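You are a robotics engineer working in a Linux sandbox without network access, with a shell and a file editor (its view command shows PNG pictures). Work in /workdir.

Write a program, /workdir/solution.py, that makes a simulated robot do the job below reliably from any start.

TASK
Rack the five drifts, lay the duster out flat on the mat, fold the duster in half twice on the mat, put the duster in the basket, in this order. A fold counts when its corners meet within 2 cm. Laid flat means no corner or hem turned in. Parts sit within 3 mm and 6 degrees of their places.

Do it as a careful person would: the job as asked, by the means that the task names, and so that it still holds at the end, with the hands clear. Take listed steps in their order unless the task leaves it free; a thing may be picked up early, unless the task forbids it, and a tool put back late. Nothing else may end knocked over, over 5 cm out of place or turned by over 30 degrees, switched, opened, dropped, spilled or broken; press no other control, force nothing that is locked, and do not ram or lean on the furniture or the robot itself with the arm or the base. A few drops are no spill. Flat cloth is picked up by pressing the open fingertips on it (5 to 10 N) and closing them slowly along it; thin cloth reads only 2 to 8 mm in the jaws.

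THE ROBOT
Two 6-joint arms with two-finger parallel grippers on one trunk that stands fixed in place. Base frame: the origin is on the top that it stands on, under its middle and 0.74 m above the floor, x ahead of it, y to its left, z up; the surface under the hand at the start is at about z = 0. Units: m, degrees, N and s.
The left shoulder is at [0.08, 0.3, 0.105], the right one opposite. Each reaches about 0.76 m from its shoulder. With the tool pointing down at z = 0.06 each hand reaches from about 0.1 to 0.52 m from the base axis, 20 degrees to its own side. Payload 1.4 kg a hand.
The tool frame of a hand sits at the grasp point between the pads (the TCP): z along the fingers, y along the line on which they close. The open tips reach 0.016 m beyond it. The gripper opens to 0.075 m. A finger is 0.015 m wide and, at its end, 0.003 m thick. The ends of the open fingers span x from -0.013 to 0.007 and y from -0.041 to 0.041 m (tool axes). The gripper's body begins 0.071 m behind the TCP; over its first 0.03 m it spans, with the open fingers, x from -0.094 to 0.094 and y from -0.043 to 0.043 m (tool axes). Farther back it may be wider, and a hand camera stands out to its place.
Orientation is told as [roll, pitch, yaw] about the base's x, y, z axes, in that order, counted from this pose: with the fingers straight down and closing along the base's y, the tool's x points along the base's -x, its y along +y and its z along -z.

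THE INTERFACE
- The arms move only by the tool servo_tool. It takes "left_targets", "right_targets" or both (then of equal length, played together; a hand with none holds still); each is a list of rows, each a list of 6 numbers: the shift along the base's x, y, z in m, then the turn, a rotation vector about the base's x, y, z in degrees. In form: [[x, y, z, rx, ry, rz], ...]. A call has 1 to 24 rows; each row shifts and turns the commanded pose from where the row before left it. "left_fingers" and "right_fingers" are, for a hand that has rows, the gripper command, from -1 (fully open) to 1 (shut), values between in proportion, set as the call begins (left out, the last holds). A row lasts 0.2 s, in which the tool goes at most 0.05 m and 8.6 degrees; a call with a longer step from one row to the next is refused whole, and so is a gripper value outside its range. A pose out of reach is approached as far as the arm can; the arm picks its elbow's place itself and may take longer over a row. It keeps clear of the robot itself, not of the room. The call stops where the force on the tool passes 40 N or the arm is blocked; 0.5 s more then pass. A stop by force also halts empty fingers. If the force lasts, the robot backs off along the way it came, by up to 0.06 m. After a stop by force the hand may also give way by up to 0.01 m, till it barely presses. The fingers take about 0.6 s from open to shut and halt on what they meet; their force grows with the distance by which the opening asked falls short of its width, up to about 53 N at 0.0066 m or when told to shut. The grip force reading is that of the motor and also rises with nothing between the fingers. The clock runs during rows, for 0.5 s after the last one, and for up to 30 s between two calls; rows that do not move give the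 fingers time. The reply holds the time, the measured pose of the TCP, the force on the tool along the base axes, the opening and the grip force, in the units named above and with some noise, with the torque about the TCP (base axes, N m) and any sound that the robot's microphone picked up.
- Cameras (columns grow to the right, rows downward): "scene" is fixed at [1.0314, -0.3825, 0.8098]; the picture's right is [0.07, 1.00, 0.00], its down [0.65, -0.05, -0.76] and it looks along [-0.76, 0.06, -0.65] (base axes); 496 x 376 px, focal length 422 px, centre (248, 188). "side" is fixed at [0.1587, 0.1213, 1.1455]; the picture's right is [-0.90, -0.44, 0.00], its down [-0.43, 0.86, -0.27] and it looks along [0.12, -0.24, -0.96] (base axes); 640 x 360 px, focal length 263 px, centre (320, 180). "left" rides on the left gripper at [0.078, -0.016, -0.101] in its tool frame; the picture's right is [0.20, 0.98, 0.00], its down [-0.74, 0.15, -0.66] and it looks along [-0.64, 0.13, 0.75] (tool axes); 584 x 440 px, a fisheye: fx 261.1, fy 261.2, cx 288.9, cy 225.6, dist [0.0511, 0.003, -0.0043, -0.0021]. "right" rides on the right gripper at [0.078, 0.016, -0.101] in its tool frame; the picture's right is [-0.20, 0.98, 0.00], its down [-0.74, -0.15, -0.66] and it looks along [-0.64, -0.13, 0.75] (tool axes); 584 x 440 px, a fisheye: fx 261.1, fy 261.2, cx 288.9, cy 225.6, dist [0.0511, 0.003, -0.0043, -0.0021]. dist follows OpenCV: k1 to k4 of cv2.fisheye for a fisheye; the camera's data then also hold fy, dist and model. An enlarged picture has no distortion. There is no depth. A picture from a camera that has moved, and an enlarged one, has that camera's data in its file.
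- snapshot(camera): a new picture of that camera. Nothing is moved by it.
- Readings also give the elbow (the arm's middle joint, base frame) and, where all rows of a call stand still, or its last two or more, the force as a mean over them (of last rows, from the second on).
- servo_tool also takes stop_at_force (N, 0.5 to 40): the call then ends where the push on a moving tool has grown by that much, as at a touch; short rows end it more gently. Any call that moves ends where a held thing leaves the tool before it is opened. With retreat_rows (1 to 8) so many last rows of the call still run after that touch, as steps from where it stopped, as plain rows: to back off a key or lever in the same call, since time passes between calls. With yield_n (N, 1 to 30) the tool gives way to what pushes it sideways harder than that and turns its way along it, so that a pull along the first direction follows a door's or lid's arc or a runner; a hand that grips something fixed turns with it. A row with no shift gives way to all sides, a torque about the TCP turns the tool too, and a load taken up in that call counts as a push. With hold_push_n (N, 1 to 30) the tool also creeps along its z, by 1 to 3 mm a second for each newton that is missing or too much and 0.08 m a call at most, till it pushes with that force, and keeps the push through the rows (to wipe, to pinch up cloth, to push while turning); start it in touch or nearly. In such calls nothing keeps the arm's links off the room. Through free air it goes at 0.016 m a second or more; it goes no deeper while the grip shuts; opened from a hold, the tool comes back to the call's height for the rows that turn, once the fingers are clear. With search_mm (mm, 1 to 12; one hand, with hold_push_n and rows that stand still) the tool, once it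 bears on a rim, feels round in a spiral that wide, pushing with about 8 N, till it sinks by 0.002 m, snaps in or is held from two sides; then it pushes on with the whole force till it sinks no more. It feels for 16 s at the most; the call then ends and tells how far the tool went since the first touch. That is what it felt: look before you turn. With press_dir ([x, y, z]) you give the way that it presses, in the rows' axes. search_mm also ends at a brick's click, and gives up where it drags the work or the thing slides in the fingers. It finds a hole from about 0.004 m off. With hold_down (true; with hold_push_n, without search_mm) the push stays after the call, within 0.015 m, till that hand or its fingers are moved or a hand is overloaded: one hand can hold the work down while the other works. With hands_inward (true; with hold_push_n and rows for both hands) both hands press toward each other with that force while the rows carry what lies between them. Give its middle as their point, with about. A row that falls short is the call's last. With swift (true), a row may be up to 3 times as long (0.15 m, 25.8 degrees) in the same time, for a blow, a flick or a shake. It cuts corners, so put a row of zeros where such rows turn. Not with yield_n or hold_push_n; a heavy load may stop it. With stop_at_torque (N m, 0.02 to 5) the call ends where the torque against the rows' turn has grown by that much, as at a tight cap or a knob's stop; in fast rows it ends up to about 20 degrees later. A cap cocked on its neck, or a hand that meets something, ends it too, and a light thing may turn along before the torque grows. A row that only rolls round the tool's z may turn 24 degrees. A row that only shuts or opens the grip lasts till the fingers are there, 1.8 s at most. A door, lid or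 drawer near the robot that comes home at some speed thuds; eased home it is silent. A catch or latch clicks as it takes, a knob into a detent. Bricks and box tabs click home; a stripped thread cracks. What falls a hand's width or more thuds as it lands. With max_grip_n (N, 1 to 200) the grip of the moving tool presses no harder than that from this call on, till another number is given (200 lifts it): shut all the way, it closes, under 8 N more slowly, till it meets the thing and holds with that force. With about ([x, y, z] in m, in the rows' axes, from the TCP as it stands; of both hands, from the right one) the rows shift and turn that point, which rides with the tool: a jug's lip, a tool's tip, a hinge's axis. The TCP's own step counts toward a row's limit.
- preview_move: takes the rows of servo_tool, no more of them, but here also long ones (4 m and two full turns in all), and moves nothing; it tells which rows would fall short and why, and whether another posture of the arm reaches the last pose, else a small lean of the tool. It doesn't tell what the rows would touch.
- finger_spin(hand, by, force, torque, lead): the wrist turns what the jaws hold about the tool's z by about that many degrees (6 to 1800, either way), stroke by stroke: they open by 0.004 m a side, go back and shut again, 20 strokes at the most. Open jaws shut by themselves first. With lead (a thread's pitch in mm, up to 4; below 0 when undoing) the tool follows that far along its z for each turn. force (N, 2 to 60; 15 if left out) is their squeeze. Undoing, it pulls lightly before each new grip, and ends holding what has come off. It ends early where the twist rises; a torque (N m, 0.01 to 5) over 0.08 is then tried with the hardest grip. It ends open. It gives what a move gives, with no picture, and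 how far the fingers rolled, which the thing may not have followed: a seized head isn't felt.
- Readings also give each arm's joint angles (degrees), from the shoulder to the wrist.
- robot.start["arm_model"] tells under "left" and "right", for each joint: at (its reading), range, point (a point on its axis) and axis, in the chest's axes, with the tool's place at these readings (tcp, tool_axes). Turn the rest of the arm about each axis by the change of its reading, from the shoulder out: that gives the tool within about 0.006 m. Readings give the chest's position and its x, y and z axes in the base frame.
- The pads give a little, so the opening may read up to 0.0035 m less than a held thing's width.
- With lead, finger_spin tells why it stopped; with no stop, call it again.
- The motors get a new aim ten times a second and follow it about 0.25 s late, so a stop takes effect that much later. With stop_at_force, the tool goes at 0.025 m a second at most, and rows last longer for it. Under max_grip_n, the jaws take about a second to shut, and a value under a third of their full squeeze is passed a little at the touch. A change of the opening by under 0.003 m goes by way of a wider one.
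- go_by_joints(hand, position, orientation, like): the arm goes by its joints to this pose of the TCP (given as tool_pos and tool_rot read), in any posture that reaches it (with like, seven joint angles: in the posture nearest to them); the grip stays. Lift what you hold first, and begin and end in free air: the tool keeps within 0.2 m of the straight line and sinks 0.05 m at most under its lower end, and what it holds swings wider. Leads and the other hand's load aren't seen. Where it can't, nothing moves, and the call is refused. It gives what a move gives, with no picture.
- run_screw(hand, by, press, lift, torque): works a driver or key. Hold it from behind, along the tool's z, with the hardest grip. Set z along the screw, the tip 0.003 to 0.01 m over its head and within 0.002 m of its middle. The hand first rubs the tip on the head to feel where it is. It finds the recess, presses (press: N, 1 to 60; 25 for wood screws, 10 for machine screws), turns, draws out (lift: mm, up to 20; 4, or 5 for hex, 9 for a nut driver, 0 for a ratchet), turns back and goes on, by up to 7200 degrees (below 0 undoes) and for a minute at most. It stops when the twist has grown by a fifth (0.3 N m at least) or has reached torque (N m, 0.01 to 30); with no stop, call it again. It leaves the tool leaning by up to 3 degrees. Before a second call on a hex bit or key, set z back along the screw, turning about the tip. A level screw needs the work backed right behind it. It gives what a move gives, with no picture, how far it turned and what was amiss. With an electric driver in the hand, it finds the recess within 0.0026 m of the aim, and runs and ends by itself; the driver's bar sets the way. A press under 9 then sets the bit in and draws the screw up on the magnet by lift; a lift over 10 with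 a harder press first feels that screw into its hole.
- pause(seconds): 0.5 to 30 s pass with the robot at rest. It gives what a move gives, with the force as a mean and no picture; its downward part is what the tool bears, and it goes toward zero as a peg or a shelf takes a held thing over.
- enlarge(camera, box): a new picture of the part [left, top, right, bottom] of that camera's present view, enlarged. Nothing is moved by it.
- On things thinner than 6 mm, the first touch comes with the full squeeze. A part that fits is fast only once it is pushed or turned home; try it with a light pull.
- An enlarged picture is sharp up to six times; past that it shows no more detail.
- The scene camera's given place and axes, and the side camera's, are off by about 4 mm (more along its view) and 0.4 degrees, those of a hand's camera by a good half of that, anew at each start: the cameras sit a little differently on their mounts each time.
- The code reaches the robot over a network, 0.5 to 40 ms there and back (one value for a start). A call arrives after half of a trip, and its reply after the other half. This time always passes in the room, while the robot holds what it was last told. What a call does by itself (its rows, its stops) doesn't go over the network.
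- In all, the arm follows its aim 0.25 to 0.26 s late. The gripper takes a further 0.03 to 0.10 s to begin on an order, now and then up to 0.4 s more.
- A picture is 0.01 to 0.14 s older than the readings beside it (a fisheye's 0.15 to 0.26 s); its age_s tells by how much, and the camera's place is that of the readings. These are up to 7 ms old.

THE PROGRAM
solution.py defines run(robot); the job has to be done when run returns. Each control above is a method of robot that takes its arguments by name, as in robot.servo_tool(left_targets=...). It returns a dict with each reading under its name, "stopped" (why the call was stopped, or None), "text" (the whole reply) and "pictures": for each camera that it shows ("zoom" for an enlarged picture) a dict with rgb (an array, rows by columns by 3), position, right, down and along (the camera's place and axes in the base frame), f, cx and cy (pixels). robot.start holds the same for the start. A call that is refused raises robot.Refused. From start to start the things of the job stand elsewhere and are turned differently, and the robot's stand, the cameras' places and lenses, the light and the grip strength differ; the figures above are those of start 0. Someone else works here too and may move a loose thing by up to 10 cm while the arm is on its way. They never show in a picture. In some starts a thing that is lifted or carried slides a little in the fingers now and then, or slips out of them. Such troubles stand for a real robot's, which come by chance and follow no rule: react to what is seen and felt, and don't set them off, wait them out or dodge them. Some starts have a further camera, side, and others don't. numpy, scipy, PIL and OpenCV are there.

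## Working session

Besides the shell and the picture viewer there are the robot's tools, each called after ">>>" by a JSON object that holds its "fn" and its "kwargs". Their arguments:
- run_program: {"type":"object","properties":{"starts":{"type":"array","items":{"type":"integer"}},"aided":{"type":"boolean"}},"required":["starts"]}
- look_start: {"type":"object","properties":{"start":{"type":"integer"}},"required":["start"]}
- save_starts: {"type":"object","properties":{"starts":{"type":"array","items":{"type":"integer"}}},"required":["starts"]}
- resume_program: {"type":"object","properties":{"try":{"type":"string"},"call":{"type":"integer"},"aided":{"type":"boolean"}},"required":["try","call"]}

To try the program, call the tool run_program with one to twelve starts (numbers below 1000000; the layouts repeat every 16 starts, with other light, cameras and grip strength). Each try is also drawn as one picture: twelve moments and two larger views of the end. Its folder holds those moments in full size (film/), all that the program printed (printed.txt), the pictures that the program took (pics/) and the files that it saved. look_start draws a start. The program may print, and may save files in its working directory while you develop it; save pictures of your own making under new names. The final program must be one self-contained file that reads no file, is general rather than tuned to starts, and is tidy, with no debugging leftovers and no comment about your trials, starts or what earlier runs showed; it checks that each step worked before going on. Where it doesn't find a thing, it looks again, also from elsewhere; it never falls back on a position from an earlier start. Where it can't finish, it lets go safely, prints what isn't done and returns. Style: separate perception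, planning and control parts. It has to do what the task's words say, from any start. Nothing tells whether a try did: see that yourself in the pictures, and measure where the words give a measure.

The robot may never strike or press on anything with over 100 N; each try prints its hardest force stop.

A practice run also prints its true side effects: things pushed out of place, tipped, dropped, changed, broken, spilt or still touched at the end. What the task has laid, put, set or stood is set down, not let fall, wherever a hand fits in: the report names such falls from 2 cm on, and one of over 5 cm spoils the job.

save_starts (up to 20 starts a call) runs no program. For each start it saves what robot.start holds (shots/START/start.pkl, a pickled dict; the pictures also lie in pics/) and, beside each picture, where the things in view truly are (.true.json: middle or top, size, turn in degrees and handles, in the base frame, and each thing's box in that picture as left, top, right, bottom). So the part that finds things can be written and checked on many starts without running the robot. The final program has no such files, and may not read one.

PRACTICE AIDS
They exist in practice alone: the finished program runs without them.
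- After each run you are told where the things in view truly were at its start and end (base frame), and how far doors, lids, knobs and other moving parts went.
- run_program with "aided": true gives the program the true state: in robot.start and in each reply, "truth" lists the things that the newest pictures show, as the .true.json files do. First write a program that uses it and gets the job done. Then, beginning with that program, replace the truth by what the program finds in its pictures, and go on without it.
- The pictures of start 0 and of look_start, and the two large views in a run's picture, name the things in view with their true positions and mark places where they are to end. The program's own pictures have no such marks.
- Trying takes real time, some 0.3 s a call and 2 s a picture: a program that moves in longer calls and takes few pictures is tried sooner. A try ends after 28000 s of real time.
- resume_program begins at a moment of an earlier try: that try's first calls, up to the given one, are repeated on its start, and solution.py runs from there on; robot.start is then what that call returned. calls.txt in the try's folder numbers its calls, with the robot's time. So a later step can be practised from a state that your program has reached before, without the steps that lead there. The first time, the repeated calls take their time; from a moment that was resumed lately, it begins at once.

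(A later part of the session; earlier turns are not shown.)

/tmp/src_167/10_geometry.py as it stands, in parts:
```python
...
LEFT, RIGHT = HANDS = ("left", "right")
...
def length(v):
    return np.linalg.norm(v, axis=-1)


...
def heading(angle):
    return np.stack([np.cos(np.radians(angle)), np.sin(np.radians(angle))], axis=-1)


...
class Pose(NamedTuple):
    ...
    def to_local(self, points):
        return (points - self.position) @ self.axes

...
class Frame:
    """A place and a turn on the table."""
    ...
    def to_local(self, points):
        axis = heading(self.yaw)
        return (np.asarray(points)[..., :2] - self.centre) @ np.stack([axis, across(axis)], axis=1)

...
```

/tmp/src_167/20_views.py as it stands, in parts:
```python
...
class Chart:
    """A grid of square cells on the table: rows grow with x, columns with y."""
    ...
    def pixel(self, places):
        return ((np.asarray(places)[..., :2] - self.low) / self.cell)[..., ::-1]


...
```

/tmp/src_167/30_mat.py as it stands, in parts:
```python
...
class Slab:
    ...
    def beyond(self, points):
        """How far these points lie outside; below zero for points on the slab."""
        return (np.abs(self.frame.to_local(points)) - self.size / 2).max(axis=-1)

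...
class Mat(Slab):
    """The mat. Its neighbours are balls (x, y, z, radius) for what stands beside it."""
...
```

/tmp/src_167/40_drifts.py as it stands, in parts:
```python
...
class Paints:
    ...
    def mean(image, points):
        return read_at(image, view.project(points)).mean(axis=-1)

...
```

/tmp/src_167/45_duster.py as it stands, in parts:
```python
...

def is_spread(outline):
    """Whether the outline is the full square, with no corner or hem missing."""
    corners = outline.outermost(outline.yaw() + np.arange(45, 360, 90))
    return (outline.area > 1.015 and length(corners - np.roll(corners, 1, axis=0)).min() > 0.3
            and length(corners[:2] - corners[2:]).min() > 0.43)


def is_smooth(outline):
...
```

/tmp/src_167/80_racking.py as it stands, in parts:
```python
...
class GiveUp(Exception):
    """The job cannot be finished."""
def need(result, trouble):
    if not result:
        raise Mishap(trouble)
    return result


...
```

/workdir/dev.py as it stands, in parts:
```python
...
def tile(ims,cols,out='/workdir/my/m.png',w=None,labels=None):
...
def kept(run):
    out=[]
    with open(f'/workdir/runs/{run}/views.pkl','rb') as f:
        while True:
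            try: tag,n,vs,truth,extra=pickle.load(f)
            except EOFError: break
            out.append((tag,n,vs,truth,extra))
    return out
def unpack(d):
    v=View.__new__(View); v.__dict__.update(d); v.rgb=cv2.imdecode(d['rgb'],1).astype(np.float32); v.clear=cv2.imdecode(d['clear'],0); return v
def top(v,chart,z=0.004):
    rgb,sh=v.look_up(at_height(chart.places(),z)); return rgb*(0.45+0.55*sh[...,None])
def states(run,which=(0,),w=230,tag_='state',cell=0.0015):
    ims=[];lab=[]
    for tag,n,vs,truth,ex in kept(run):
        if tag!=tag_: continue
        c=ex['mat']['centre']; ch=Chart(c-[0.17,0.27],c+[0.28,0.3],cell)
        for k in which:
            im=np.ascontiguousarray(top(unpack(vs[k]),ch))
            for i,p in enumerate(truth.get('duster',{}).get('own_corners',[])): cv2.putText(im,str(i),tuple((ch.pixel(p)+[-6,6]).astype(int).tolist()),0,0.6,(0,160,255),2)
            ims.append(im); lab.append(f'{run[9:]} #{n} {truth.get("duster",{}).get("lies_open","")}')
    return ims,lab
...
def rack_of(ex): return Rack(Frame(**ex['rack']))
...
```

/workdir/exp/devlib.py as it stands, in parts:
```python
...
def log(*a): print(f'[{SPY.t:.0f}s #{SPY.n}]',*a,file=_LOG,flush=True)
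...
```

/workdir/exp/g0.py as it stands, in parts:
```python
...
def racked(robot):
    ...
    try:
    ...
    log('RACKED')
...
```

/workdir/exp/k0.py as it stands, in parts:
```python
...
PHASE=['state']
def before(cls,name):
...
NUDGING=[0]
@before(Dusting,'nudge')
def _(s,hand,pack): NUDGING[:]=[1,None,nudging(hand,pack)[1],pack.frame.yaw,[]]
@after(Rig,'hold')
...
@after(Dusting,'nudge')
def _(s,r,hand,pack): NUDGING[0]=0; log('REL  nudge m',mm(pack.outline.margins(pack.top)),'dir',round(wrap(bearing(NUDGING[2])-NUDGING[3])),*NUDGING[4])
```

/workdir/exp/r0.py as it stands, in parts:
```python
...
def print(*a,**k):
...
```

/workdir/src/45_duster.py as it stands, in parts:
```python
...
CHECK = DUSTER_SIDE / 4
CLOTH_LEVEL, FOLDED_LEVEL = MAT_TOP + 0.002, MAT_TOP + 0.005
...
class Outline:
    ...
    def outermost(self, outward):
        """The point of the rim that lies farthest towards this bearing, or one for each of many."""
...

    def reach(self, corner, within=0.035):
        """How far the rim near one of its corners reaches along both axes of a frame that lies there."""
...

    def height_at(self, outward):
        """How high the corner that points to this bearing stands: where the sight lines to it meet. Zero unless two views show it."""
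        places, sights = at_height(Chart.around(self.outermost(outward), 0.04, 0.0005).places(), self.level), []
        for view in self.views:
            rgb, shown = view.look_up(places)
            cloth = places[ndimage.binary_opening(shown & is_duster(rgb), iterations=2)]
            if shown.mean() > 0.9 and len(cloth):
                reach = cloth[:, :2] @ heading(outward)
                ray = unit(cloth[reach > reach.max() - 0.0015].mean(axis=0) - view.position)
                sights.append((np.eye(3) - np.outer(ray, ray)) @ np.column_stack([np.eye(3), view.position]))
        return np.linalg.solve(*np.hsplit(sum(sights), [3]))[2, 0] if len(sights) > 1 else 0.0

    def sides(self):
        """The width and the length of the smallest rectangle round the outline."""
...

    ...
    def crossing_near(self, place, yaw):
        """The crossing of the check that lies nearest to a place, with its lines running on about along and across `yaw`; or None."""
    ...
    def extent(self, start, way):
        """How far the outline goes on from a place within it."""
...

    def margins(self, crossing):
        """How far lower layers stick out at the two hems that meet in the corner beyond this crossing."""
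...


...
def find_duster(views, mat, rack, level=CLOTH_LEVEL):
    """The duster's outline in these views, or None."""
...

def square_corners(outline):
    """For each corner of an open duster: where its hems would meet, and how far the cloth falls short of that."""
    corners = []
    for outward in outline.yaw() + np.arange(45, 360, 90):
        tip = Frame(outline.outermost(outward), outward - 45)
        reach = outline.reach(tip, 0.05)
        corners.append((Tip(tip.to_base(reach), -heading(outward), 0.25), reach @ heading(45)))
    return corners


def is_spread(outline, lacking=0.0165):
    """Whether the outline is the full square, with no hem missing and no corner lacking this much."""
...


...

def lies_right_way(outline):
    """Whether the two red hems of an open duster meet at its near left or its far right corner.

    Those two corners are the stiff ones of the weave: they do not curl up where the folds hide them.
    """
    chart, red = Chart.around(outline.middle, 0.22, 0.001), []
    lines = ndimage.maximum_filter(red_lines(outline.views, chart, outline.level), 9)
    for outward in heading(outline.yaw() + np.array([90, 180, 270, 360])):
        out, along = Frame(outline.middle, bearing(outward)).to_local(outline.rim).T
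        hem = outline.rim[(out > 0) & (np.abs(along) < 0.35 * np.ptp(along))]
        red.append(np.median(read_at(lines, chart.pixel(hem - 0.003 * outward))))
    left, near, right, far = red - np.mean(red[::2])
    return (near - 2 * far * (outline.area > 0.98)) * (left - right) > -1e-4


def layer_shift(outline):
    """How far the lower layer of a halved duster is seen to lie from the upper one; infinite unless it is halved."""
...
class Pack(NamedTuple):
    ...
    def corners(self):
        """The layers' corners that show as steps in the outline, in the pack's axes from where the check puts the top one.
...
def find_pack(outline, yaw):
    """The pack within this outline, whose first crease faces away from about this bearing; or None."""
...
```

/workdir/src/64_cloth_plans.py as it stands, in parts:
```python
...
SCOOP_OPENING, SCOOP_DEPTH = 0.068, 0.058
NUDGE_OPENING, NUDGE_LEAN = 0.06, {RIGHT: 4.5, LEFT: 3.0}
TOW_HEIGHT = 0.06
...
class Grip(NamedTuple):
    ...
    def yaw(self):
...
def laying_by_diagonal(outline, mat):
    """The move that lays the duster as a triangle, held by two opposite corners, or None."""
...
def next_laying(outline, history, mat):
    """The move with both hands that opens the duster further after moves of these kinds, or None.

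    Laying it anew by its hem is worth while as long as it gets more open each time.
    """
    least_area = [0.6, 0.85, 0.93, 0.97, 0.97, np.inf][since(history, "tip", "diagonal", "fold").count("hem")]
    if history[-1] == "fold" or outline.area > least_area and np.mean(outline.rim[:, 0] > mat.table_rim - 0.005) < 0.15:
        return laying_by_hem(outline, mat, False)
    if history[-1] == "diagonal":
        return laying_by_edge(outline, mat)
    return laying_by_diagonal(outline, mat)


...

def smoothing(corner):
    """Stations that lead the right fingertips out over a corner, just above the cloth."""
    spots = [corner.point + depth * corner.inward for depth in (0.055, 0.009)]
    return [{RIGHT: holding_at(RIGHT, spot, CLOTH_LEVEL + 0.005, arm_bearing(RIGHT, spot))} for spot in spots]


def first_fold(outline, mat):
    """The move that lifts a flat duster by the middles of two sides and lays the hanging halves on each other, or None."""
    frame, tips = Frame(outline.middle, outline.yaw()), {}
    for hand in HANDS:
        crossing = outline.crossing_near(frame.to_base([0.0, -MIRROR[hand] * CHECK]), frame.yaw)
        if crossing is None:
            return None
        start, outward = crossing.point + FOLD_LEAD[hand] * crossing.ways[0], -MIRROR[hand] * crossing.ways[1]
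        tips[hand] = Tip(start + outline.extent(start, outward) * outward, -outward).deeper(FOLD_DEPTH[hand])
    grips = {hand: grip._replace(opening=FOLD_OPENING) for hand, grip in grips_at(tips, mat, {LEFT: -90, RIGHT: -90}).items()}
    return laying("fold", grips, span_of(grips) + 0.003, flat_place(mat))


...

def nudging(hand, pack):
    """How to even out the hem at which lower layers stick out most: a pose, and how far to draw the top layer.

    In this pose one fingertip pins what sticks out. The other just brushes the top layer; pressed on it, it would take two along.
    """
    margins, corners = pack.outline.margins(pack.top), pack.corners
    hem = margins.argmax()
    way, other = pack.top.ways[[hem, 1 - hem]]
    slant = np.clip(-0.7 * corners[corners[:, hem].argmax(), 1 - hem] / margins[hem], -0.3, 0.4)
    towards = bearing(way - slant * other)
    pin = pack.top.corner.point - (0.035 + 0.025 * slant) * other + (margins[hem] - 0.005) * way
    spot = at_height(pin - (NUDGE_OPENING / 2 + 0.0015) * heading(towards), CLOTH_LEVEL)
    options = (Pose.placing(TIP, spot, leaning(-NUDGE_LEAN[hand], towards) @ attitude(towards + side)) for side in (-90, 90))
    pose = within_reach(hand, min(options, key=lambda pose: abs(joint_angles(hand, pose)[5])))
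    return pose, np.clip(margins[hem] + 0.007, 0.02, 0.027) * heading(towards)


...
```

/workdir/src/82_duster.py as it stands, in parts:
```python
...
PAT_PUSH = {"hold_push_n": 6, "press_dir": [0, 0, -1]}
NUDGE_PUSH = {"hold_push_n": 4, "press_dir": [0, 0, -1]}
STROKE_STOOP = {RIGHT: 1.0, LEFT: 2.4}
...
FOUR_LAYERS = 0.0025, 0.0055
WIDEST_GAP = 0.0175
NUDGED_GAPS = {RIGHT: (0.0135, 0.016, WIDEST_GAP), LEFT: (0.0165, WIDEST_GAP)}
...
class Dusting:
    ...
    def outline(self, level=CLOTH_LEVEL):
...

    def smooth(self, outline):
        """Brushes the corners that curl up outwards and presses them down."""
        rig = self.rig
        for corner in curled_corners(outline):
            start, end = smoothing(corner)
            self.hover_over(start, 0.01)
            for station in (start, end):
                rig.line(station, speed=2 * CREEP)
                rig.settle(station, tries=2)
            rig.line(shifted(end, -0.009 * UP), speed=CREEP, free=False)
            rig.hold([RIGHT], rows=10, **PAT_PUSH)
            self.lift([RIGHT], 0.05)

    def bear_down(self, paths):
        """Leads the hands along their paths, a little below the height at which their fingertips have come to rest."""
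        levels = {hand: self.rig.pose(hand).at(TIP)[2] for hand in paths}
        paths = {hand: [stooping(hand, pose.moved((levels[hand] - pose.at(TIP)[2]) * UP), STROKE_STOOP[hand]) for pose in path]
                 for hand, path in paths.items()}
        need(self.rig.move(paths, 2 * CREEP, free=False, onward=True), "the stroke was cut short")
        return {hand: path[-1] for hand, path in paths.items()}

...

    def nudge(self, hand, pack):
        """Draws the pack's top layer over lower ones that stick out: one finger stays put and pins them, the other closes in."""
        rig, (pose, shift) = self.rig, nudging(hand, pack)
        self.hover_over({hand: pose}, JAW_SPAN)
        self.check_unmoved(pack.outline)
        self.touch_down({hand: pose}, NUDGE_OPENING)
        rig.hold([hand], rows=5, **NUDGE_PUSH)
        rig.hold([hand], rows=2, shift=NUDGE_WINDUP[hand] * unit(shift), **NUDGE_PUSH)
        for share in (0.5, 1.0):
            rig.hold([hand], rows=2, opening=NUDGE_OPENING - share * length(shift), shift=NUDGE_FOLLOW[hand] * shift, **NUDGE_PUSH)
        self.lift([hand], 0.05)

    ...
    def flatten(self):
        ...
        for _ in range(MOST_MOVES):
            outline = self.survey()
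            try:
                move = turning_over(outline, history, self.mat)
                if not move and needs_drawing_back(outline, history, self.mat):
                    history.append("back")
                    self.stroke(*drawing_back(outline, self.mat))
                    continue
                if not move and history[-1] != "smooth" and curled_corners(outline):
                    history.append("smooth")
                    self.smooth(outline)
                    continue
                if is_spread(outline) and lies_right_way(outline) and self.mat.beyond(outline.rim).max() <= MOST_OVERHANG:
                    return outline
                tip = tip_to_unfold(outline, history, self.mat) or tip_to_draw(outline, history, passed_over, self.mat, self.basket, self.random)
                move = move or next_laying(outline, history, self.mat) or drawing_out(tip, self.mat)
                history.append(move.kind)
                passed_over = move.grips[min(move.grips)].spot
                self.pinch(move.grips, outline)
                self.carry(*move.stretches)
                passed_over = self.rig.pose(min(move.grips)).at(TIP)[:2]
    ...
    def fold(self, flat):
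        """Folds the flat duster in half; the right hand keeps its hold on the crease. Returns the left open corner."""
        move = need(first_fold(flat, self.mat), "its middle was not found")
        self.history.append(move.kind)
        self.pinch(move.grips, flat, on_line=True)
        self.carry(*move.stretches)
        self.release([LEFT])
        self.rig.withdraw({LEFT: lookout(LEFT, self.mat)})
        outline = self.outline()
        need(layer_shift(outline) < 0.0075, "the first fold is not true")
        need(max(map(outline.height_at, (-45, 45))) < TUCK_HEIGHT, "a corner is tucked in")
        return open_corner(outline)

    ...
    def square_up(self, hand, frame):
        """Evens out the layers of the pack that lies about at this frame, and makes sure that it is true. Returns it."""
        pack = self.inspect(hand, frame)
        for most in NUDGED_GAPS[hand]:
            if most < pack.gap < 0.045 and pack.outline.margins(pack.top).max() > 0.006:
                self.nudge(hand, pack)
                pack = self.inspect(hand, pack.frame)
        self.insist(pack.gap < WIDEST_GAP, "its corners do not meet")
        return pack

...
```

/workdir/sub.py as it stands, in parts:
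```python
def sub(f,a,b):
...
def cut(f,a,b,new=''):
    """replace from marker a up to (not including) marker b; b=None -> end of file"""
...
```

```bash
cd /workdir; cat > /tmp/h.py <<'E'
from dev import *
import re
for run in sorted(glob.glob('runs/177_*')+glob.glob('runs/162_*')):
    L={int(m[1]):(m[2],m[3],m[4]) for m in re.finditer(r'#(\d+)\] REL half (\S+) \d{4} A \S+ B-A (\S+) D-C (\S+)',open(run+'/log.txt').read())}
    for tag,n,vs,tr,ex in kept(run[5:]):
        if tag=='fold' and n in L:
            mat=Mat(Frame(**ex['mat'])); o=find_duster([unpack(v) for v in vs],mat,rack_of(ex)); yaw=o.yaw()
            right,left=(o.crossing_near(o.middle+CHECK*heading(yaw+2*s),yaw+s-45) for s in (-45,45))
            if not(left and right): continue
            on,side=left.ways; ron=right.ways[1]
            sb=[1000*(o.extent(left.point+k*CHECK*side,-on)-CHECK) for k in (-1,0,0.6)]
            w=[1000*(o.extent(left.point+k*CHECK*side,-on)+o.extent(left.point+k*CHECK*side,on)) for k in (0,0.6)]
            print(run[5:],n,L[n],'sb',np.round(sb),'r',round(1000*(o.extent(right.point,-ron)-CHECK)),'w',np.round(w),'m',(1000*o.margins(right)).round(),(1000*o.margins(left)).round(),'area',round(o.area,3),[round(1000*Frame(np.zeros(2),yaw+s-45).to_local(o.reach(Frame(o.outermost(yaw+s),yaw+s-45),0.05)*0+1)[0]*0+1000*o.reach(Frame(o.outermost(yaw+s),yaw+s-45),0.05)@heading(45)) for s in (-45,45)],flush=True)
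E
timeout 100 python3 - < /tmp/h.py > /tmp/h.txt 2>&1 &
sed -n 108,113p runs/177_start206/log.txt | cut -c1-260; sed -n 470,484p runs/177_start206/calls.txt | cut -c1-200; echo; grep -A3 "MOVED diagonal" runs/177_start216/log.txt | sed -n 6,14p | cut -c1-250; grep "MOVED diagonal" runs/177_start205/log.txt | cut -c1-250; echo; sed -n 104,113p runs/177_start209/log.txt | cut -c1-300; echo;  grep "area\|MOVED\|STROKED\|STOP" runs/177_start208/log.txt | tail -14 | cut -c1-200; wait; cat /tmp/h.txt
```

```text
[627s #460]   drag True {'left': ([162.9, -135.5, 6.2], [7.0, -3.8, 7.5], [72.0, 47.0, 61.0, 70.0, 91.0, 62.0], [2.0, 0.0, 3.0, -0.0, -2.0, 2.0]), 'right': ([164.6, -412.4, 8.1], [0.7, 2.0, 2.1], [-46.0, -8.0, 136.0, 62.0, 80.0, -79.0], [-0.0, 2.0, -0.0, 2.0, 
[628s #461]   drag True {'left': ([152.6, -135.6, 6.2], [7.1, -4.1, 7.5], [74.0, 45.0, 64.0, 68.0, 92.0, 64.0], [2.0, 0.0, 3.0, 0.0, -3.0, 2.0]), 'right': ([149.4, -413.5, 10.0], [2.3, 2.0, 4.5], [-54.0, -4.0, 134.0, 67.0, 77.0, -88.0], [-1.0, 2.0, -0.0, 2.0, 
[637s #463]   drag True {'left': ([130.0, -132.6, 20.4], [0.5, -3.6, -0.2], [76.0, 43.0, 65.0, 70.0, 90.0, 64.0], [0.0, -2.0, 0.0, 2.0, -1.0, 1.0]), 'right': ([133.6, -405.9, 15.9], [1.3, -1.7, -0.2], [-55.0, -6.0, 135.0, 70.0, 79.0, -87.0], [0.0, -0.0, 0.0, 1
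[638s #464] STROKED {'left': ([166.9, -138.9], [-33.9, 6.5], [-1.5, -5.0]), 'right': ([196.9, -407.4], [-54.4, -3.2], [-12.3, 9.6])}
[647s #470] STATE TRUE [[0.442, -0.424, 0.007], [0.143, -0.426, 0.003], [0.108, -0.132, 0.011], [0.422, -0.11, 0.004]] 0.98 0.012
[647s #470]   area 1.02 [319.2, 322.7]  open 0.98 [([144.4, -437.4], 0.35), ([436.9, -422.4], 0.28), ([417.4, -107.4], 0.3), ([105.4, -129.9], 0.29)]
470 646.7 s snapshot
471 647.2 s snapshot
472 647.2 s snapshot
473 654.1 s servo_tool
474 655.8 s servo_tool
475 655.8 s snapshot
476 658.5 s servo_tool
477 661.6 s servo_tool
478 663.0 s servo_tool
479 666.2 s servo_tool
480 668.3 s servo_tool
481 671.4 s servo_tool
482 673.4 s servo_tool
483 675.9 s servo_tool
484 678.3 s servo_tool

[624s #447] MOVED diagonal True {'left': ([247.4, -135.3], -122, 10, 0.055, 35), 'right': ([332.0, -477.7], -77, 0, 0.055, 22)}
[634s #453]   down {'left': ([247.8, -134.9, 7.9], 0.5), 'right': ([331.2, -477.3, 2.6], -0.4)}
[635s #454]   press {'left': ([247.7, -134.9, 7.6], 6.8, 1.0), 'right': ([331.2, -477.3, 2.1], 9.9, -0.4)}
[643s #456]   shut {'left': (0.004, 17.5), 'right': (0.002, 54.1)}
--
[665s #476] MOVED diagonal True {'left': ([257.6, -60.2], -114, 0, 0.055, 22), 'right': ([283.8, -402.3], -84, 0, 0.055, 23)}
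[674s #482]   down {'left': ([257.9, -60.4, 4.8], 0.1), 'right': ([281.2, -400.7, 1.9], -1.1)}
[676s #483]   press {'left': ([257.7, -60.5, 4.5], 6.5, 0.2), 'right': ([281.2, -400.7, 1.8], 11.1, -1.1)}
[685s #486]   shut {'left': (0.0035, 53.5), 'right': (0.0027, 10.7)}
[363s #330] MOVED diagonal True {'left': ([242.5, -117.4], -70, 5, 0.055, 8), 'right': ([274.8, -472.5], 59, 0, 0.055, 35)}
[420s #367] MOVED diagonal True {'left': ([414.3, -91.2], -103, 30, 0.055, 41), 'right': ([438.3, -494.0], -64, 0, 0.055, 15)}
[817s #626] MOVED diagonal True {'left': ([236.0, -112.8], -111, 5, 0.055, 23), 'right': ([225.9, -442.5], -82, 0, 0.055, 19)}

[559s #384]   area 0.06 [86.3, 161.3] 12:68 open 0.14 [([161.2, -97.3], 0.25), ([195.7, -52.3], 0.32), ([303.7, -32.8], 0.23), ([276.7, 16.7], 0.31), ([191.2, -8.8], 0.26)]
[567s #392] STATE TRUE [[0.294, 0.222, 0.049], [0.338, 0.101, 0.016], [0.371, 0.172, 0.012], [0.362, 0.432, 0.134]] 0.34 0.185
[567s #392]   area 0.3 [192.0, 205.5] 02:99 12:78 open 0.34 [([225.7, 196.7], 0.3), ([306.7, 99.2], 0.35), ([354.7, 111.2], 0.31), ([383.2, 144.2], 0.38), ([417.7, 189.2], 0.33), ([404.2, 304.7], 0.3), ([254.2, 303.2], 0.19)]
[567s #394] MOVED tip True {'right': ([276.2, 286.0], 82, 40, 0.066, 112)}
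[578s #401]   down {'right': ([277.0, 289.6, 11.2], -0.4)}
[579s #402]   press {'right': ([279.5, 294.9, 9.7], 2.9, -0.9)}
[589s #405]   shut {'right': (0.0022, 51.0)}
[594s #406]   STOPPED: stopped in row 22 (right hand): the force on the tool passed its limit at 41 N (the readings are from after the stop); the commanded pose is now the measured one
[594s #406] SAY The duster: the move was cut short.
[596s #407]   STOPPED: stopped in row 11 (right hand): the force on the tool passed its limit at 47 N (the readings are from after the stop); the commanded pose is now the measured one

[614s #423] MOVED hem True {'left': ([331.9, -158.4], -82, 25, 0.055, 29), 'right': ([377.8, -434.9], -82, 0, 0.055, 24)}
[647s #441]   area 0.57 [198.6, 322.9]  open 0.68 [([289.6, -388.9], 0.38), ([466.6, -409.9], 0.27), ([468.1, -138.4], 0.29), ([403.6, -91.9], 0.35), ([316.6, -75.4], 0.28)]
[655s #448]   area 0.58 [197.7, 318.7]  open 0.66 [([291.1, -388.9], 0.38), ([466.6, -409.9], 0.27), ([468.1, -105.4], 0.31), ([316.6, -78.4], 0.29)]
[687s #465] STROKED {'left': ([340.6, -105.4], [-216.2, -36.2], [0.2, -4.4]), 'right': ([312.1, -369.4], [-175.9, -45.7], [-5.7, 9.7])}
[695s #471]   area 1.0 [319.4, 320.2]  open 0.97 [([127.6, -430.9], 0.36), ([417.1, -460.9], 0.29), ([417.1, -154.9], 0.34), ([147.1, -115.9], 0.29)]
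[695s #473] MOVED hem True {'left': ([376.6, -162.9], -90, 30, 0.055, 33), 'right': ([376.6, -436.4], -90, 0, 0.055, 25)}
[730s #492]   area 0.62 [199.5, 313.5]  open 0.71 [([289.6, -409.9], 0.37), ([468.1, -405.4], 0.28), ([468.1, -138.4], 0.3), ([396.1, -100.9], 0.42), ([282.1, -100.9], 0.29)]
[739s #499]   area 0.63 [199.5, 312.0]  open 0.66 [([289.6, -409.9], 0.37), ([466.6, -412.9], 0.27), ([468.1, -105.4], 0.27), ([282.1, -103.9], 0.31)]
[768s #514] STROKED {'left': ([307.6, -123.4], [-175.9, -18.1], [-8.2, 9.8]), 'right': ([306.1, -384.4], [-163.4, -26.1], [-2.9, -1.9])}
[775s #520]   area 1.04 [320.1, 321.4]  open 1.0 [([117.1, -403.9], 0.4), ([141.1, -442.9], 0.36), ([432.1, -448.9], 0.29), ([438.1, -148.9], 0.36), ([127.6, -126.4], 0.27)]
[803s #536]   STOPPED: stopped in row 7 (right hand): the arm was blocked; the commanded pose is now the measured one
[828s #552]   area 1.03 [321.2, 321.4]  open 1.0 [([103.6, -438.4], 0.35), ([391.6, -472.9], 0.29), ([430.6, -174.4], 0.36), ([124.6, -121.9], 0.27), ([105.1, -273.4], 0.38), ([94.6, -343.9], 0.44)]
[828s #554] MOVED hem True {'left': ([386.8, -176.4], -97, 40, 0.055, 42), 'right': ([358.8, -449.9], -97, 0, 0.055, 26)}
[863s #573]   area 0.75 [234.5, 323.0]  open 0.83 [([235.6, -225.4], 0.43), ([237.1, -252.4], 0.45), ([247.6, -412.9], 0.32), ([468.1, -408.4], 0.28), ([468.1, -132.4], 0.3), ([454.6, -121.9], 0.39), 
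162_start193 377 ('5', '[2,-3,1]', '[1,3,-5]') sb [-1.  2.  5.] r -6 w [158. 160.] m [0. 0.] [0. 5.] area 0.515 [3, 4]
162_start193 603 ('3', '[1,-4,0]', '[4,2,-10]') sb [3. 0. 1.] r -6 w [159. 159.] m [1. 4.] [2. 0.] area 0.519 [6, 6]
162_start194 383 ('2', '[1,-3,1]', '[3,2,-1]') sb [ 1.  0. -1.] r -5 w [159. 158.] m [2. 2.] [2. 1.] area 0.522 [5, 3]
162_start195 461 ('3', '[-2,-13,0]', '[1,3,-1]') sb [ 0. -0.  0.] r -3 w [158. 159.] m [2. 2.] [2. 5.] area 0.511 [5, 5]
162_start196 426 ('5', '[3,-8,1]', '[2,7,-9]') sb [-1. -1.  1.] r -12 w [159. 160.] m [2. 3.] [3. 6.] area 0.517 [5, 5]
162_start198 483 ('6', '[5,-4,-1]', '[-2,6,-2]') sb [-1.  2.  2.] r -10 w [157. 158.] m [0. 0.] [0. 6.] area 0.5 [4, 6]
162_start200 328 ('12', '[2,-10,7]', '[16,21,2]') sb [-3.  1.  4.] r -14 w [157. 160.] m [ 0. 10.] [ 0. 10.] area 0.509 [14, 5]
162_start200 425 ('4', '[34,-3,-8]', '[0,5,0]') sb [1. 3. 5.] r -5 w [157. 158.] m [0. 0.] [0. 4.] area 0.507 [4, 8]
162_start201 334 ('3', '[1,0,4]', '[-1,-3,-1]') sb [2. 0. 2.] r -4 w [159. 161.] m [3. 2.] [2. 0.] area 0.521 [5, 4]
162_start202 440 ('5', '[-9,4,1]', '[1,-7,-3]') sb [-3. -8. -5.] r -6 w [156. 159.] m [5. 2.] [6. 3.] area 0.517 [5, 8]
177_start205 510 ('3', '[15,-7,-2]', '[0,6,-3]') sb [ 8.  2. -2.] r -1 w [157. 153.] m [0. 0.] [0. 3.] area 0.506 [4, 10]
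177_start206 522 ('4', '[16,-9,0]', '[-15,20,-10]') sb [  3.  -2. -10.] r -7 w [156. 147.] m [0. 3.] [1. 4.] area 0.493 [7, 13]
177_start207 395 ('7', '[6,-5,1]', '[0,4,-2]') sb [2. 4. 5.] r -4 w [158. 160.] m [0. 0.] [0. 7.] area 0.514 [6, 7]
177_start209 344 ('1', '[-5,-1,2]', '[-3,13,-2]') sb [  2. -10. -20.] r -6 w [148. 138.] m [0. 0.] [1. 1.] area 0.486 [6, 5]
177_start210 337 ('5', '[2,-7,-2]', '[3,5,0]') sb [8. 5. 4.] r -4 w [159. 158.] m [0. 1.] [0. 5.] area 0.522 [5, 6]
177_start210 584 ('4', '[3,-1,6]', '[0,-4,-5]') sb [6. 4. 4.] r -7 w [158. 160.] m [0. 0.] [0. 4.] area 0.515 [3, 3]
177_start211 446 ('3', '[-3,-7,7]', '[-2,5,-4]') sb [-2. -0.  1.] r -20 w [159. 160.] m [1. 3.] [2. 3.] area 0.499 [4, 7]
177_start212 320 ('7', '[19,-11,0]', '[2,6,-4]') sb [ 3.  1. -1.] r -4 w [160. 159.] m [1. 3.] [3. 8.] area 0.524 [7, 10]
177_start212 573 ('5', '[-2,-11,4]', '[1,2,-2]') sb [8. 3. 2.] r -3 w [159. 155.] m [0. 0.] [0. 5.] area 0.51 [5, 7]
177_start213 349 ('2', '[-2,-3,11]', '[-13,19,0]') sb [1. 1. 2.] r -6 w [159. 161.] m [1. 2.] [2. 0.] area 0.516 [4, 3]
177_start214 319 ('1', '[4,-3,-1]', '[-1,7,-1]') sb [ 1. -1. -0.] r -8 w [158. 158.] m [1. 2.] [2. 1.] area 0.506 [5, 6]
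177_start215 330 ('10', '[0,-15,12]', '[11,36,0]') sb [2. 4. 4.] r -15 w [159. 158.] m [0. 5.] [ 0. 10.] area 0.501 [8, 5]
177_start215 440 ('3', '[1,-4,7]', '[0,1,-6]') sb [5. 5. 5.] r -2 w [160. 157.] m [0. 0.] [0. 3.] area 0.517 [4, 4]
177_start216 319 ('4', '[16,-12,5]', '[3,10,-3]') sb [ 1. -1. -6.] r -6 w [158. 151.] m [4. 2.] [0. 8.] area 0.519 [6, 13]
177_start216 630 ('3', '[3,1,7]', '[0,-3,-2]') sb [6. 1. 1.] r -3 w [158. 158.] m [3. 2.] [0. 0.] area 0.511 [6, 4]
```

```bash
cd /workdir; cat > /tmp/h2.py <<'E'
from dev import *
ims=[];lab=[]
for run,N in (('177_start205',510),('177_start206',522),('177_start212',320),('177_start216',319),('177_start211',446),('177_start213',349),('177_start216',630),('177_start214',319)):
    for tag,n,vs,tr,ex in kept(run):
        if tag=='fold' and n==N:
            c=np.array(tr['duster']['centre'][:2]); ch=Chart(c-[0.12,0.2],c+[0.12,0.2],0.0008)
            im=np.ascontiguousarray(top(unpack(vs[0]),ch))
            for i,p in enumerate(tr['duster']['own_corners']): cv2.circle(im,tuple(ch.pixel(p).astype(int).tolist()),2,(0,100,255),-1); cv2.putText(im,f'{i}:{p[2]*1000:.0f}',tuple((ch.pixel(p)+[-20,-8 if i%2 else 16]).astype(int).tolist()),0,0.4,(0,160,255),1)
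            ims.append(im); lab.append(f'{run} {n}')
tile(ims,3,labels=lab)
E
python3 - < /tmp/h2.py
```

```text
(no output)
```

View /workdir/my/m.png

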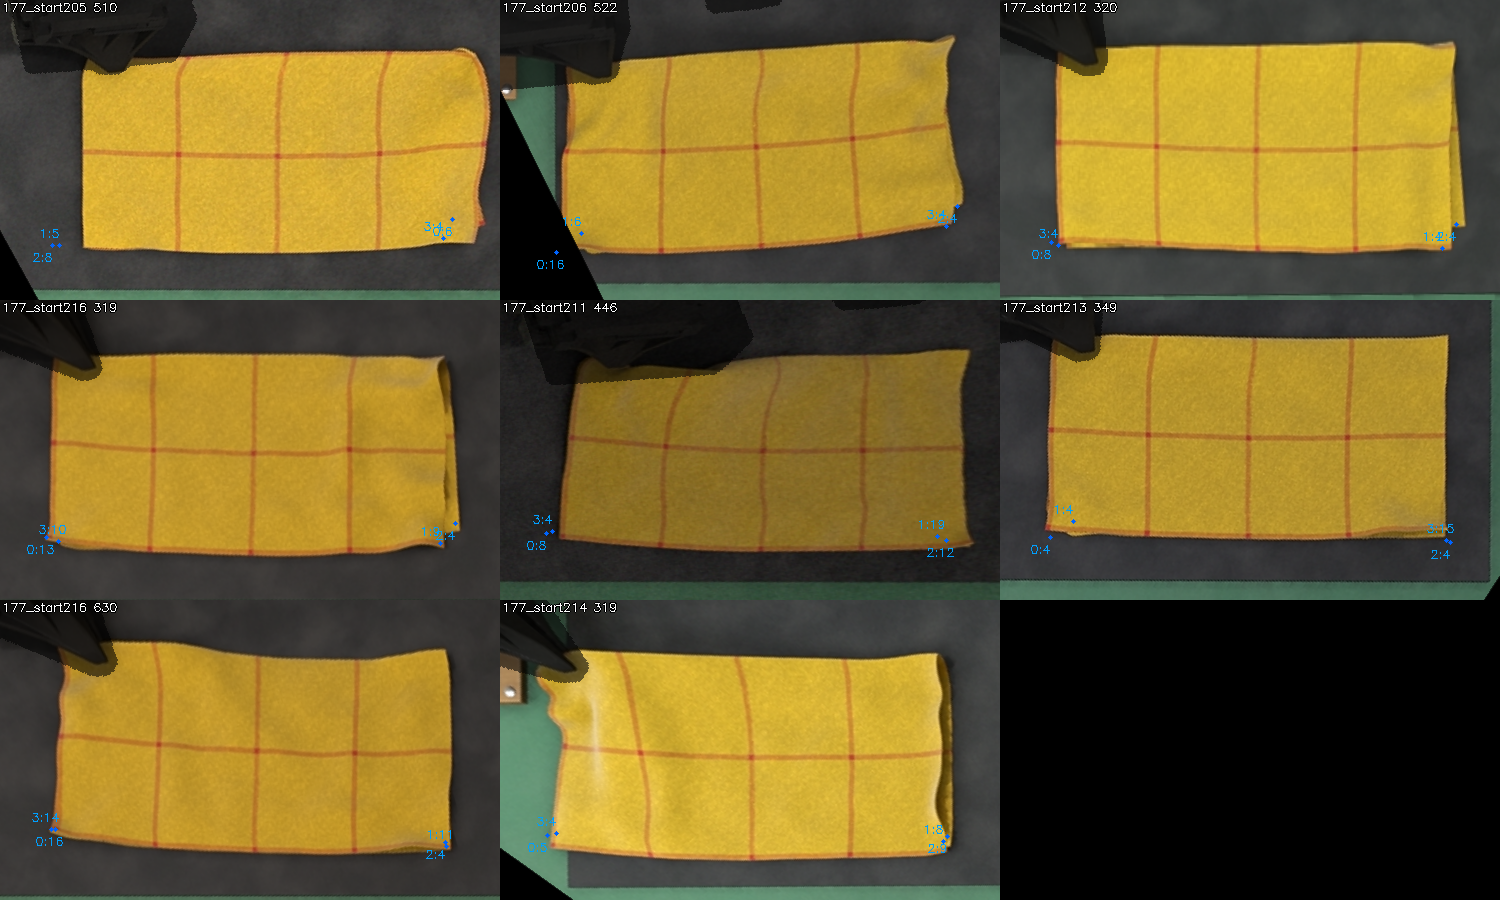

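```bash
cd /workdir; cat > /tmp/h3.py <<'E'
from dev import *
for run in sorted(glob.glob('runs/177_*')):
    for tag,n,vs,tr,ex in kept(run[5:]):
        if tag=='state' and tr.get('duster',{}).get('lies_open',0)>0.94:
            mat=Mat(Frame(**ex['mat'])); o=find_duster([unpack(v) for v in vs],mat,rack_of(ex)); c=np.array(tr['duster']['own_corners'])
            c=c[[np.argmax(c[:,:2]@heading(a)) for a in (45,135,225,315)]]
            print(run[14:],n,tr['duster']['lies_open'],round(o.area,3),[round(1000*s) for _,s in square_corners(o)],'z',(1000*c[:,2]).astype(int),'diag',[round(1000*length((c[i]-c[i+2])[:2])) for i in (0,1)],is_spread(o),lies_right_way(o),round(1000*mat.beyond(o.rim).max()),flush=True)
E
timeout 60 python3 - < /tmp/h3.py > /tmp/h.txt 2>&1 &
python3 - <<'E'
import re,glob,numpy as np
R=[]
for f in sorted(glob.glob('runs/177_*/log.txt')+glob.glob('runs/162_*/log.txt')+glob.glob('runs/158_*/log.txt')):
    ev=[]
    for l in open(f):
        m=re.search(r'MOVED (\w+) True (.*)',l)
        if m: ev.append((m[1],eval(m[2])))
        elif 'PHASE fold_again' in l: ev.append(('F2',None))
    for i,(k,g) in enumerate(ev[:-1]):
        if k=='diagonal':
            prev=[e[0] for e in ev[:i]]; s=prev[::-1].index('F2') if 'F2' in prev else -1
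            R.append((round(np.hypot(*np.subtract(g['left'][0],g['right'][0]))),ev[i+1][0][0]+(ev[i+2][0][0] if i+2<len(ev) else ''),s))
print(' '.join(f'{a}{b}{"" if s<0 else s}' for a,b,s in sorted(R)))
E
wait; cat /tmp/h.txt
```

```text
322td1 324eh 324td2 325eh 327eh 327td 328eh 330t1 331td 332et 332tt 334et1 334td 336eh 337eh 340ef 341ef 341td3 342et 343eh 343et1 343td3 345eh 346ef3 346eh 346eh 348eh 349et4 351td 353td1 354et 354et 354td1 355ef3 356et 357ed 358eh 359ef 359ef 360eh3 361eh 362eh 362et 363ef 363ef 363eh 364ef 366ef 366eh 366eh2 366et2 367ef 367eh 368ef 369ef 369eh4 371ef3 371eh 372eh 375eh 376e2 376ef5 377eh2 382eh 383eh 383eh 383eh3 388eh 391eh2 393et 396eh 397eh 398eh 404eh
205 470 0.99 1.035 [4, 3, 5, 3] z [4 4 4 6] diag [443, 443] True True 2
206 448 0.99 1.025 [7, 6, 13, 5] z [ 1 12  4  6] diag [421, 443] True True 39
206 470 0.98 1.024 [5, 5, 13, 5] z [ 4 11  3  7] diag [422, 444] True True 15
206 492 0.98 1.024 [5, 4, 13, 4] z [ 4 11  3  7] diag [422, 444] True True 15
207 347 1.0 1.031 [5, 4, 6, 4] z [3 4 4 1] diag [446, 442] True True 22
208 398 0.96 0.965 [23, 5, 17, 6] z [5 9 4 1] diag [330, 436] False True 39
208 421 0.97 1.007 [42, 2, 23, 3] z [5 8 4 4] diag [327, 442] False True 4
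208 471 0.97 1.003 [17, 4, 18, 4] z [8 8 4 4] diag [373, 440] False True 7
208 520 1.0 1.04 [14, 1, 19, 4] z [23  7  4  2] diag [402, 448] False True 12
208 552 1.0 1.031 [12, 2, 18, 5] z [20  8  4  4] diag [408, 445] False True 1
209 301 1.0 1.032 [4, 3, 5, 7] z [5 7 6 1] diag [443, 441] True True 12
210 296 1.0 1.039 [7, 3, 4, 3] z [4 4 6 4] diag [441, 446] True True 0
210 525 1.0 1.048 [3, 3, 3, 5] z [10  7 14  4] diag [445, 441] True True 11
211 398 0.99 1.022 [7, 2, 6, 4] z [9 4 4 5] diag [441, 440] True True 39
211 421 0.99 1.039 [8, 2, 5, 4] z [13  4  4  7] diag [437, 447] True True 1
212 275 0.99 1.04 [4, 4, 11, 4] z [ 3  9 20  4] diag [441, 440] True True 16
212 293 1.0 1.055 [4, 3, 5, 6] z [ 3  8 16  4] diag [448, 441] True True 10
212 547 0.98 1.03 [9, 4, 2, 3] z [ 7 10  4  4] diag [437, 442] True True 8
213 315 0.99 1.042 [5, 3, 3, 5] z [15  6  5  2] diag [445, 444] True True 11
214 288 1.0 1.033 [5, 3, 5, 3] z [4 4 1 4] diag [445, 447] True True 22
214 563 0.95 0.985 [3, 7, 13, 2] z [ 4  4 17  6] diag [424, 438] False True 33
215 291 1.0 1.048 [8, 2, 9, 4] z [13  5 12  1] diag [434, 444] True True 13
215 391 1.0 1.057 [7, 3, 12, 4] z [11  4 13  1] diag [435, 447] True True 14
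215 410 1.0 1.052 [7, 3, 7, 4] z [11  4 10  4] diag [441, 444] True True 8
216 289 1.0 1.064 [5, 3, 6, 3] z [ 5  6  4 11] diag [445, 445] True True -3
216 591 0.98 1.021 [3, 6, 4, 4] z [ 1 10  4  8] diag [446, 435] True True 23
```

```bash
cd /workdir; cp -r src /tmp/src_177; python3 - <<'E'
from sub import *
P='src/64_cloth_plans.py'; D='src/82_duster.py'; V='src/45_duster.py'; C='src/70_control.py'
cut(V,'def square_corners(outline):','def lies_right_way','''def is_spread(outline):
    """Whether the outline is the full square, with no hem or corner missing."""
    return (outline.area > 1.005 and outline.sides()[0] > 0.305
            and max(map(outline.bluntness, outline.yaw() + np.arange(45, 360, 90))) < 0.012)


''')
sub(V,'    def height_at(self, outward):','''    def bluntness(self, outward):
        """How far the corner that points to this bearing falls short of where its hems would meet."""
        return self.reach(Frame(self.outermost(outward), outward - 45), 0.05) @ heading(45)

    def height_at(self, outward):''')
sub(V,'left, near, right, far = red - np.mean(red[::2])','left, near, right, far = np.array(red) - np.mean(red[::2])')
cut(P,'def smoothing(corner):','def first_fold','')
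sub(P,'    return laying_by_diagonal(outline, mat)\n','    return None if "second fold" in history[-2:] else laying_by_diagonal(outline, mat)\n')
sub(P,'NUDGE_OPENING, NUDGE_LEAN = 0.06, {RIGHT: 4.5, LEFT: 3.0}','NUDGE_OPENING = 0.06')
sub(P,'def nudging(hand, pack):','def nudging(hand, pack, lean):')
sub(P,'-NUDGE_LEAN[hand]','-lean')
sub(P,'In this pose one fingertip pins what sticks out. The other just brushes the top layer; pressed on it, it would take two along.','The hand leans on the fingertip that pins what sticks out. The other bears lightly on the top layer, so as not to take two along.')
sub(P,'np.clip(-0.7 * corners[corners[:, hem].argmax(), 1 - hem] / margins[hem], -0.3, 0.4)','np.clip(-0.8 * corners[corners[:, hem].argmax(), 1 - hem] / margins[hem], -0.3, 0.5)')
cut(D,'    def smooth(self, outline):','    def bear_down','')
cut(D,'                if not move and history[-1] != "smooth"','                if is_spread(outline) and lies','')
sub(D,'def nudge(self, hand, pack):','def nudge(self, hand, pack, lean):')
sub(D,'nudging(hand, pack)','nudging(hand, pack, lean)')
sub(D,'NUDGE_PUSH = {"hold_push_n": 4,','NUDGE_PUSH = {"hold_push_n": 5,')
cut(D,'WIDEST_GAP = 0.0175','CARRY =','''WIDEST_GAP = {RIGHT: 0.0195, LEFT: 0.018}
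# For each nudge in turn: the gap between the corners that calls for it, and the hand's lean.
NUDGES = {RIGHT: ((0.014, 2.2), (0.017, 1.2), (WIDEST_GAP[RIGHT], 0.3)), LEFT: ((0.015, 2.3), (WIDEST_GAP[LEFT], 1.4), (WIDEST_GAP[LEFT], 0.7))}
''')
sub(D,'for most in NUDGED_GAPS[hand]:','for most, lean in NUDGES[hand]:')
sub(D,'self.nudge(hand, pack)','self.nudge(hand, pack, lean)')
sub(D,'pack.gap < WIDEST_GAP,','pack.gap < WIDEST_GAP[hand],')
sub(D,'need(layer_shift(outline) < 0.0075,','need(layer_shift(outline) < 0.008 and outline.bluntness(outline.yaw() + 45) < 0.0088,')
sub('exp/k0.py',"def _(s,hand,pack): NUDGING[:]=[1,None,nudging(hand,pack)[1]","def _(s,hand,pack,lean): NUDGING[:]=[1,None,nudging(hand,pack,lean)[1]")
sub('exp/k0.py',"def _(s,r,hand,pack): NUDGING[0]=0","def _(s,r,hand,pack,lean): NUDGING[0]=0")
E
cat > exp/m2.py <<'E'
SKIP=True
def main(robot):
    D=racked(robot)
    try: D.run(); print('Done')
    except GiveUp as e: print('Not done',e)
@before(Dusting,'survey')
def _(s,*a):
    if SPY.t>650 and PHASE[0]=='state': raise GiveUp('time')
E
./mk r0 g0 k0 w0 m2; diff <(cat /tmp/src_177/*.py) <(cat src/*.py) | grep '^>' | cut -c1-170; python3 - <<'E'
from dev import *
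for tag,n,vs,tr,ex in kept('177_start216'):
    if n in (289,319,630,654):
        mat=Mat(Frame(**ex['mat']))
        if n==654:
            p=find_pack(find_duster([unpack(vs[0])],mat,rack_of(ex),FOLDED_LEVEL),ex['yaw']); print(p.gap,nudging(RIGHT,p,2.2)[1]); continue
        o=find_duster([unpack(v) for v in vs],mat,rack_of(ex)); print(n,is_spread(o),o.bluntness(o.yaw()+45))
E
```

```text
>     def bluntness(self, outward):
>         """How far the corner that points to this bearing falls short of where its hems would meet."""
>         return self.reach(Frame(self.outermost(outward), outward - 45), 0.05) @ heading(45)
> 
> def is_spread(outline):
>     """Whether the outline is the full square, with no hem or corner missing."""
>     return (outline.area > 1.005 and outline.sides()[0] > 0.305
>             and max(map(outline.bluntness, outline.yaw() + np.arange(45, 360, 90))) < 0.012)
>     left, near, right, far = np.array(red) - np.mean(red[::2])
> NUDGE_OPENING = 0.06
>     return None if "second fold" in history[-2:] else laying_by_diagonal(outline, mat)
> def nudging(hand, pack, lean):
>     The hand leans on the fingertip that pins what sticks out. The other bears lightly on the top layer, so as not to take two along.
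>     slant = np.clip(-0.8 * corners[corners[:, hem].argmax(), 1 - hem] / margins[hem], -0.3, 0.5)
>     options = (Pose.placing(TIP, spot, leaning(-lean, towards) @ attitude(towards + side)) for side in (-90, 90))
> NUDGE_PUSH = {"hold_push_n": 5, "press_dir": [0, 0, -1]}
> WIDEST_GAP = {RIGHT: 0.0195, LEFT: 0.018}
> # For each nudge in turn: the gap between the corners that calls for it, and the hand's lean.
> NUDGES = {RIGHT: ((0.014, 2.2), (0.017, 1.2), (WIDEST_GAP[RIGHT], 0.3)), LEFT: ((0.015, 2.3), (WIDEST_GAP[LEFT], 1.4), (WIDEST_GAP[LEFT], 0.7))}
>     def nudge(self, hand, pack, lean):
>         rig, (pose, shift) = self.rig, nudging(hand, pack, lean)
>         need(layer_shift(outline) < 0.008 and outline.bluntness(outline.yaw() + 45) < 0.0088, "the first fold is not true")
>         for most, lean in NUDGES[hand]:
>                 self.nudge(hand, pack, lean)
>         self.insist(pack.gap < WIDEST_GAP[hand], "its corners do not meet")
289 True 0.005310893779283042
319 False 0.013153533011397019
630 False 0.003919480880104786
0.031239722521935954 [-0.0095  0.0226]
```

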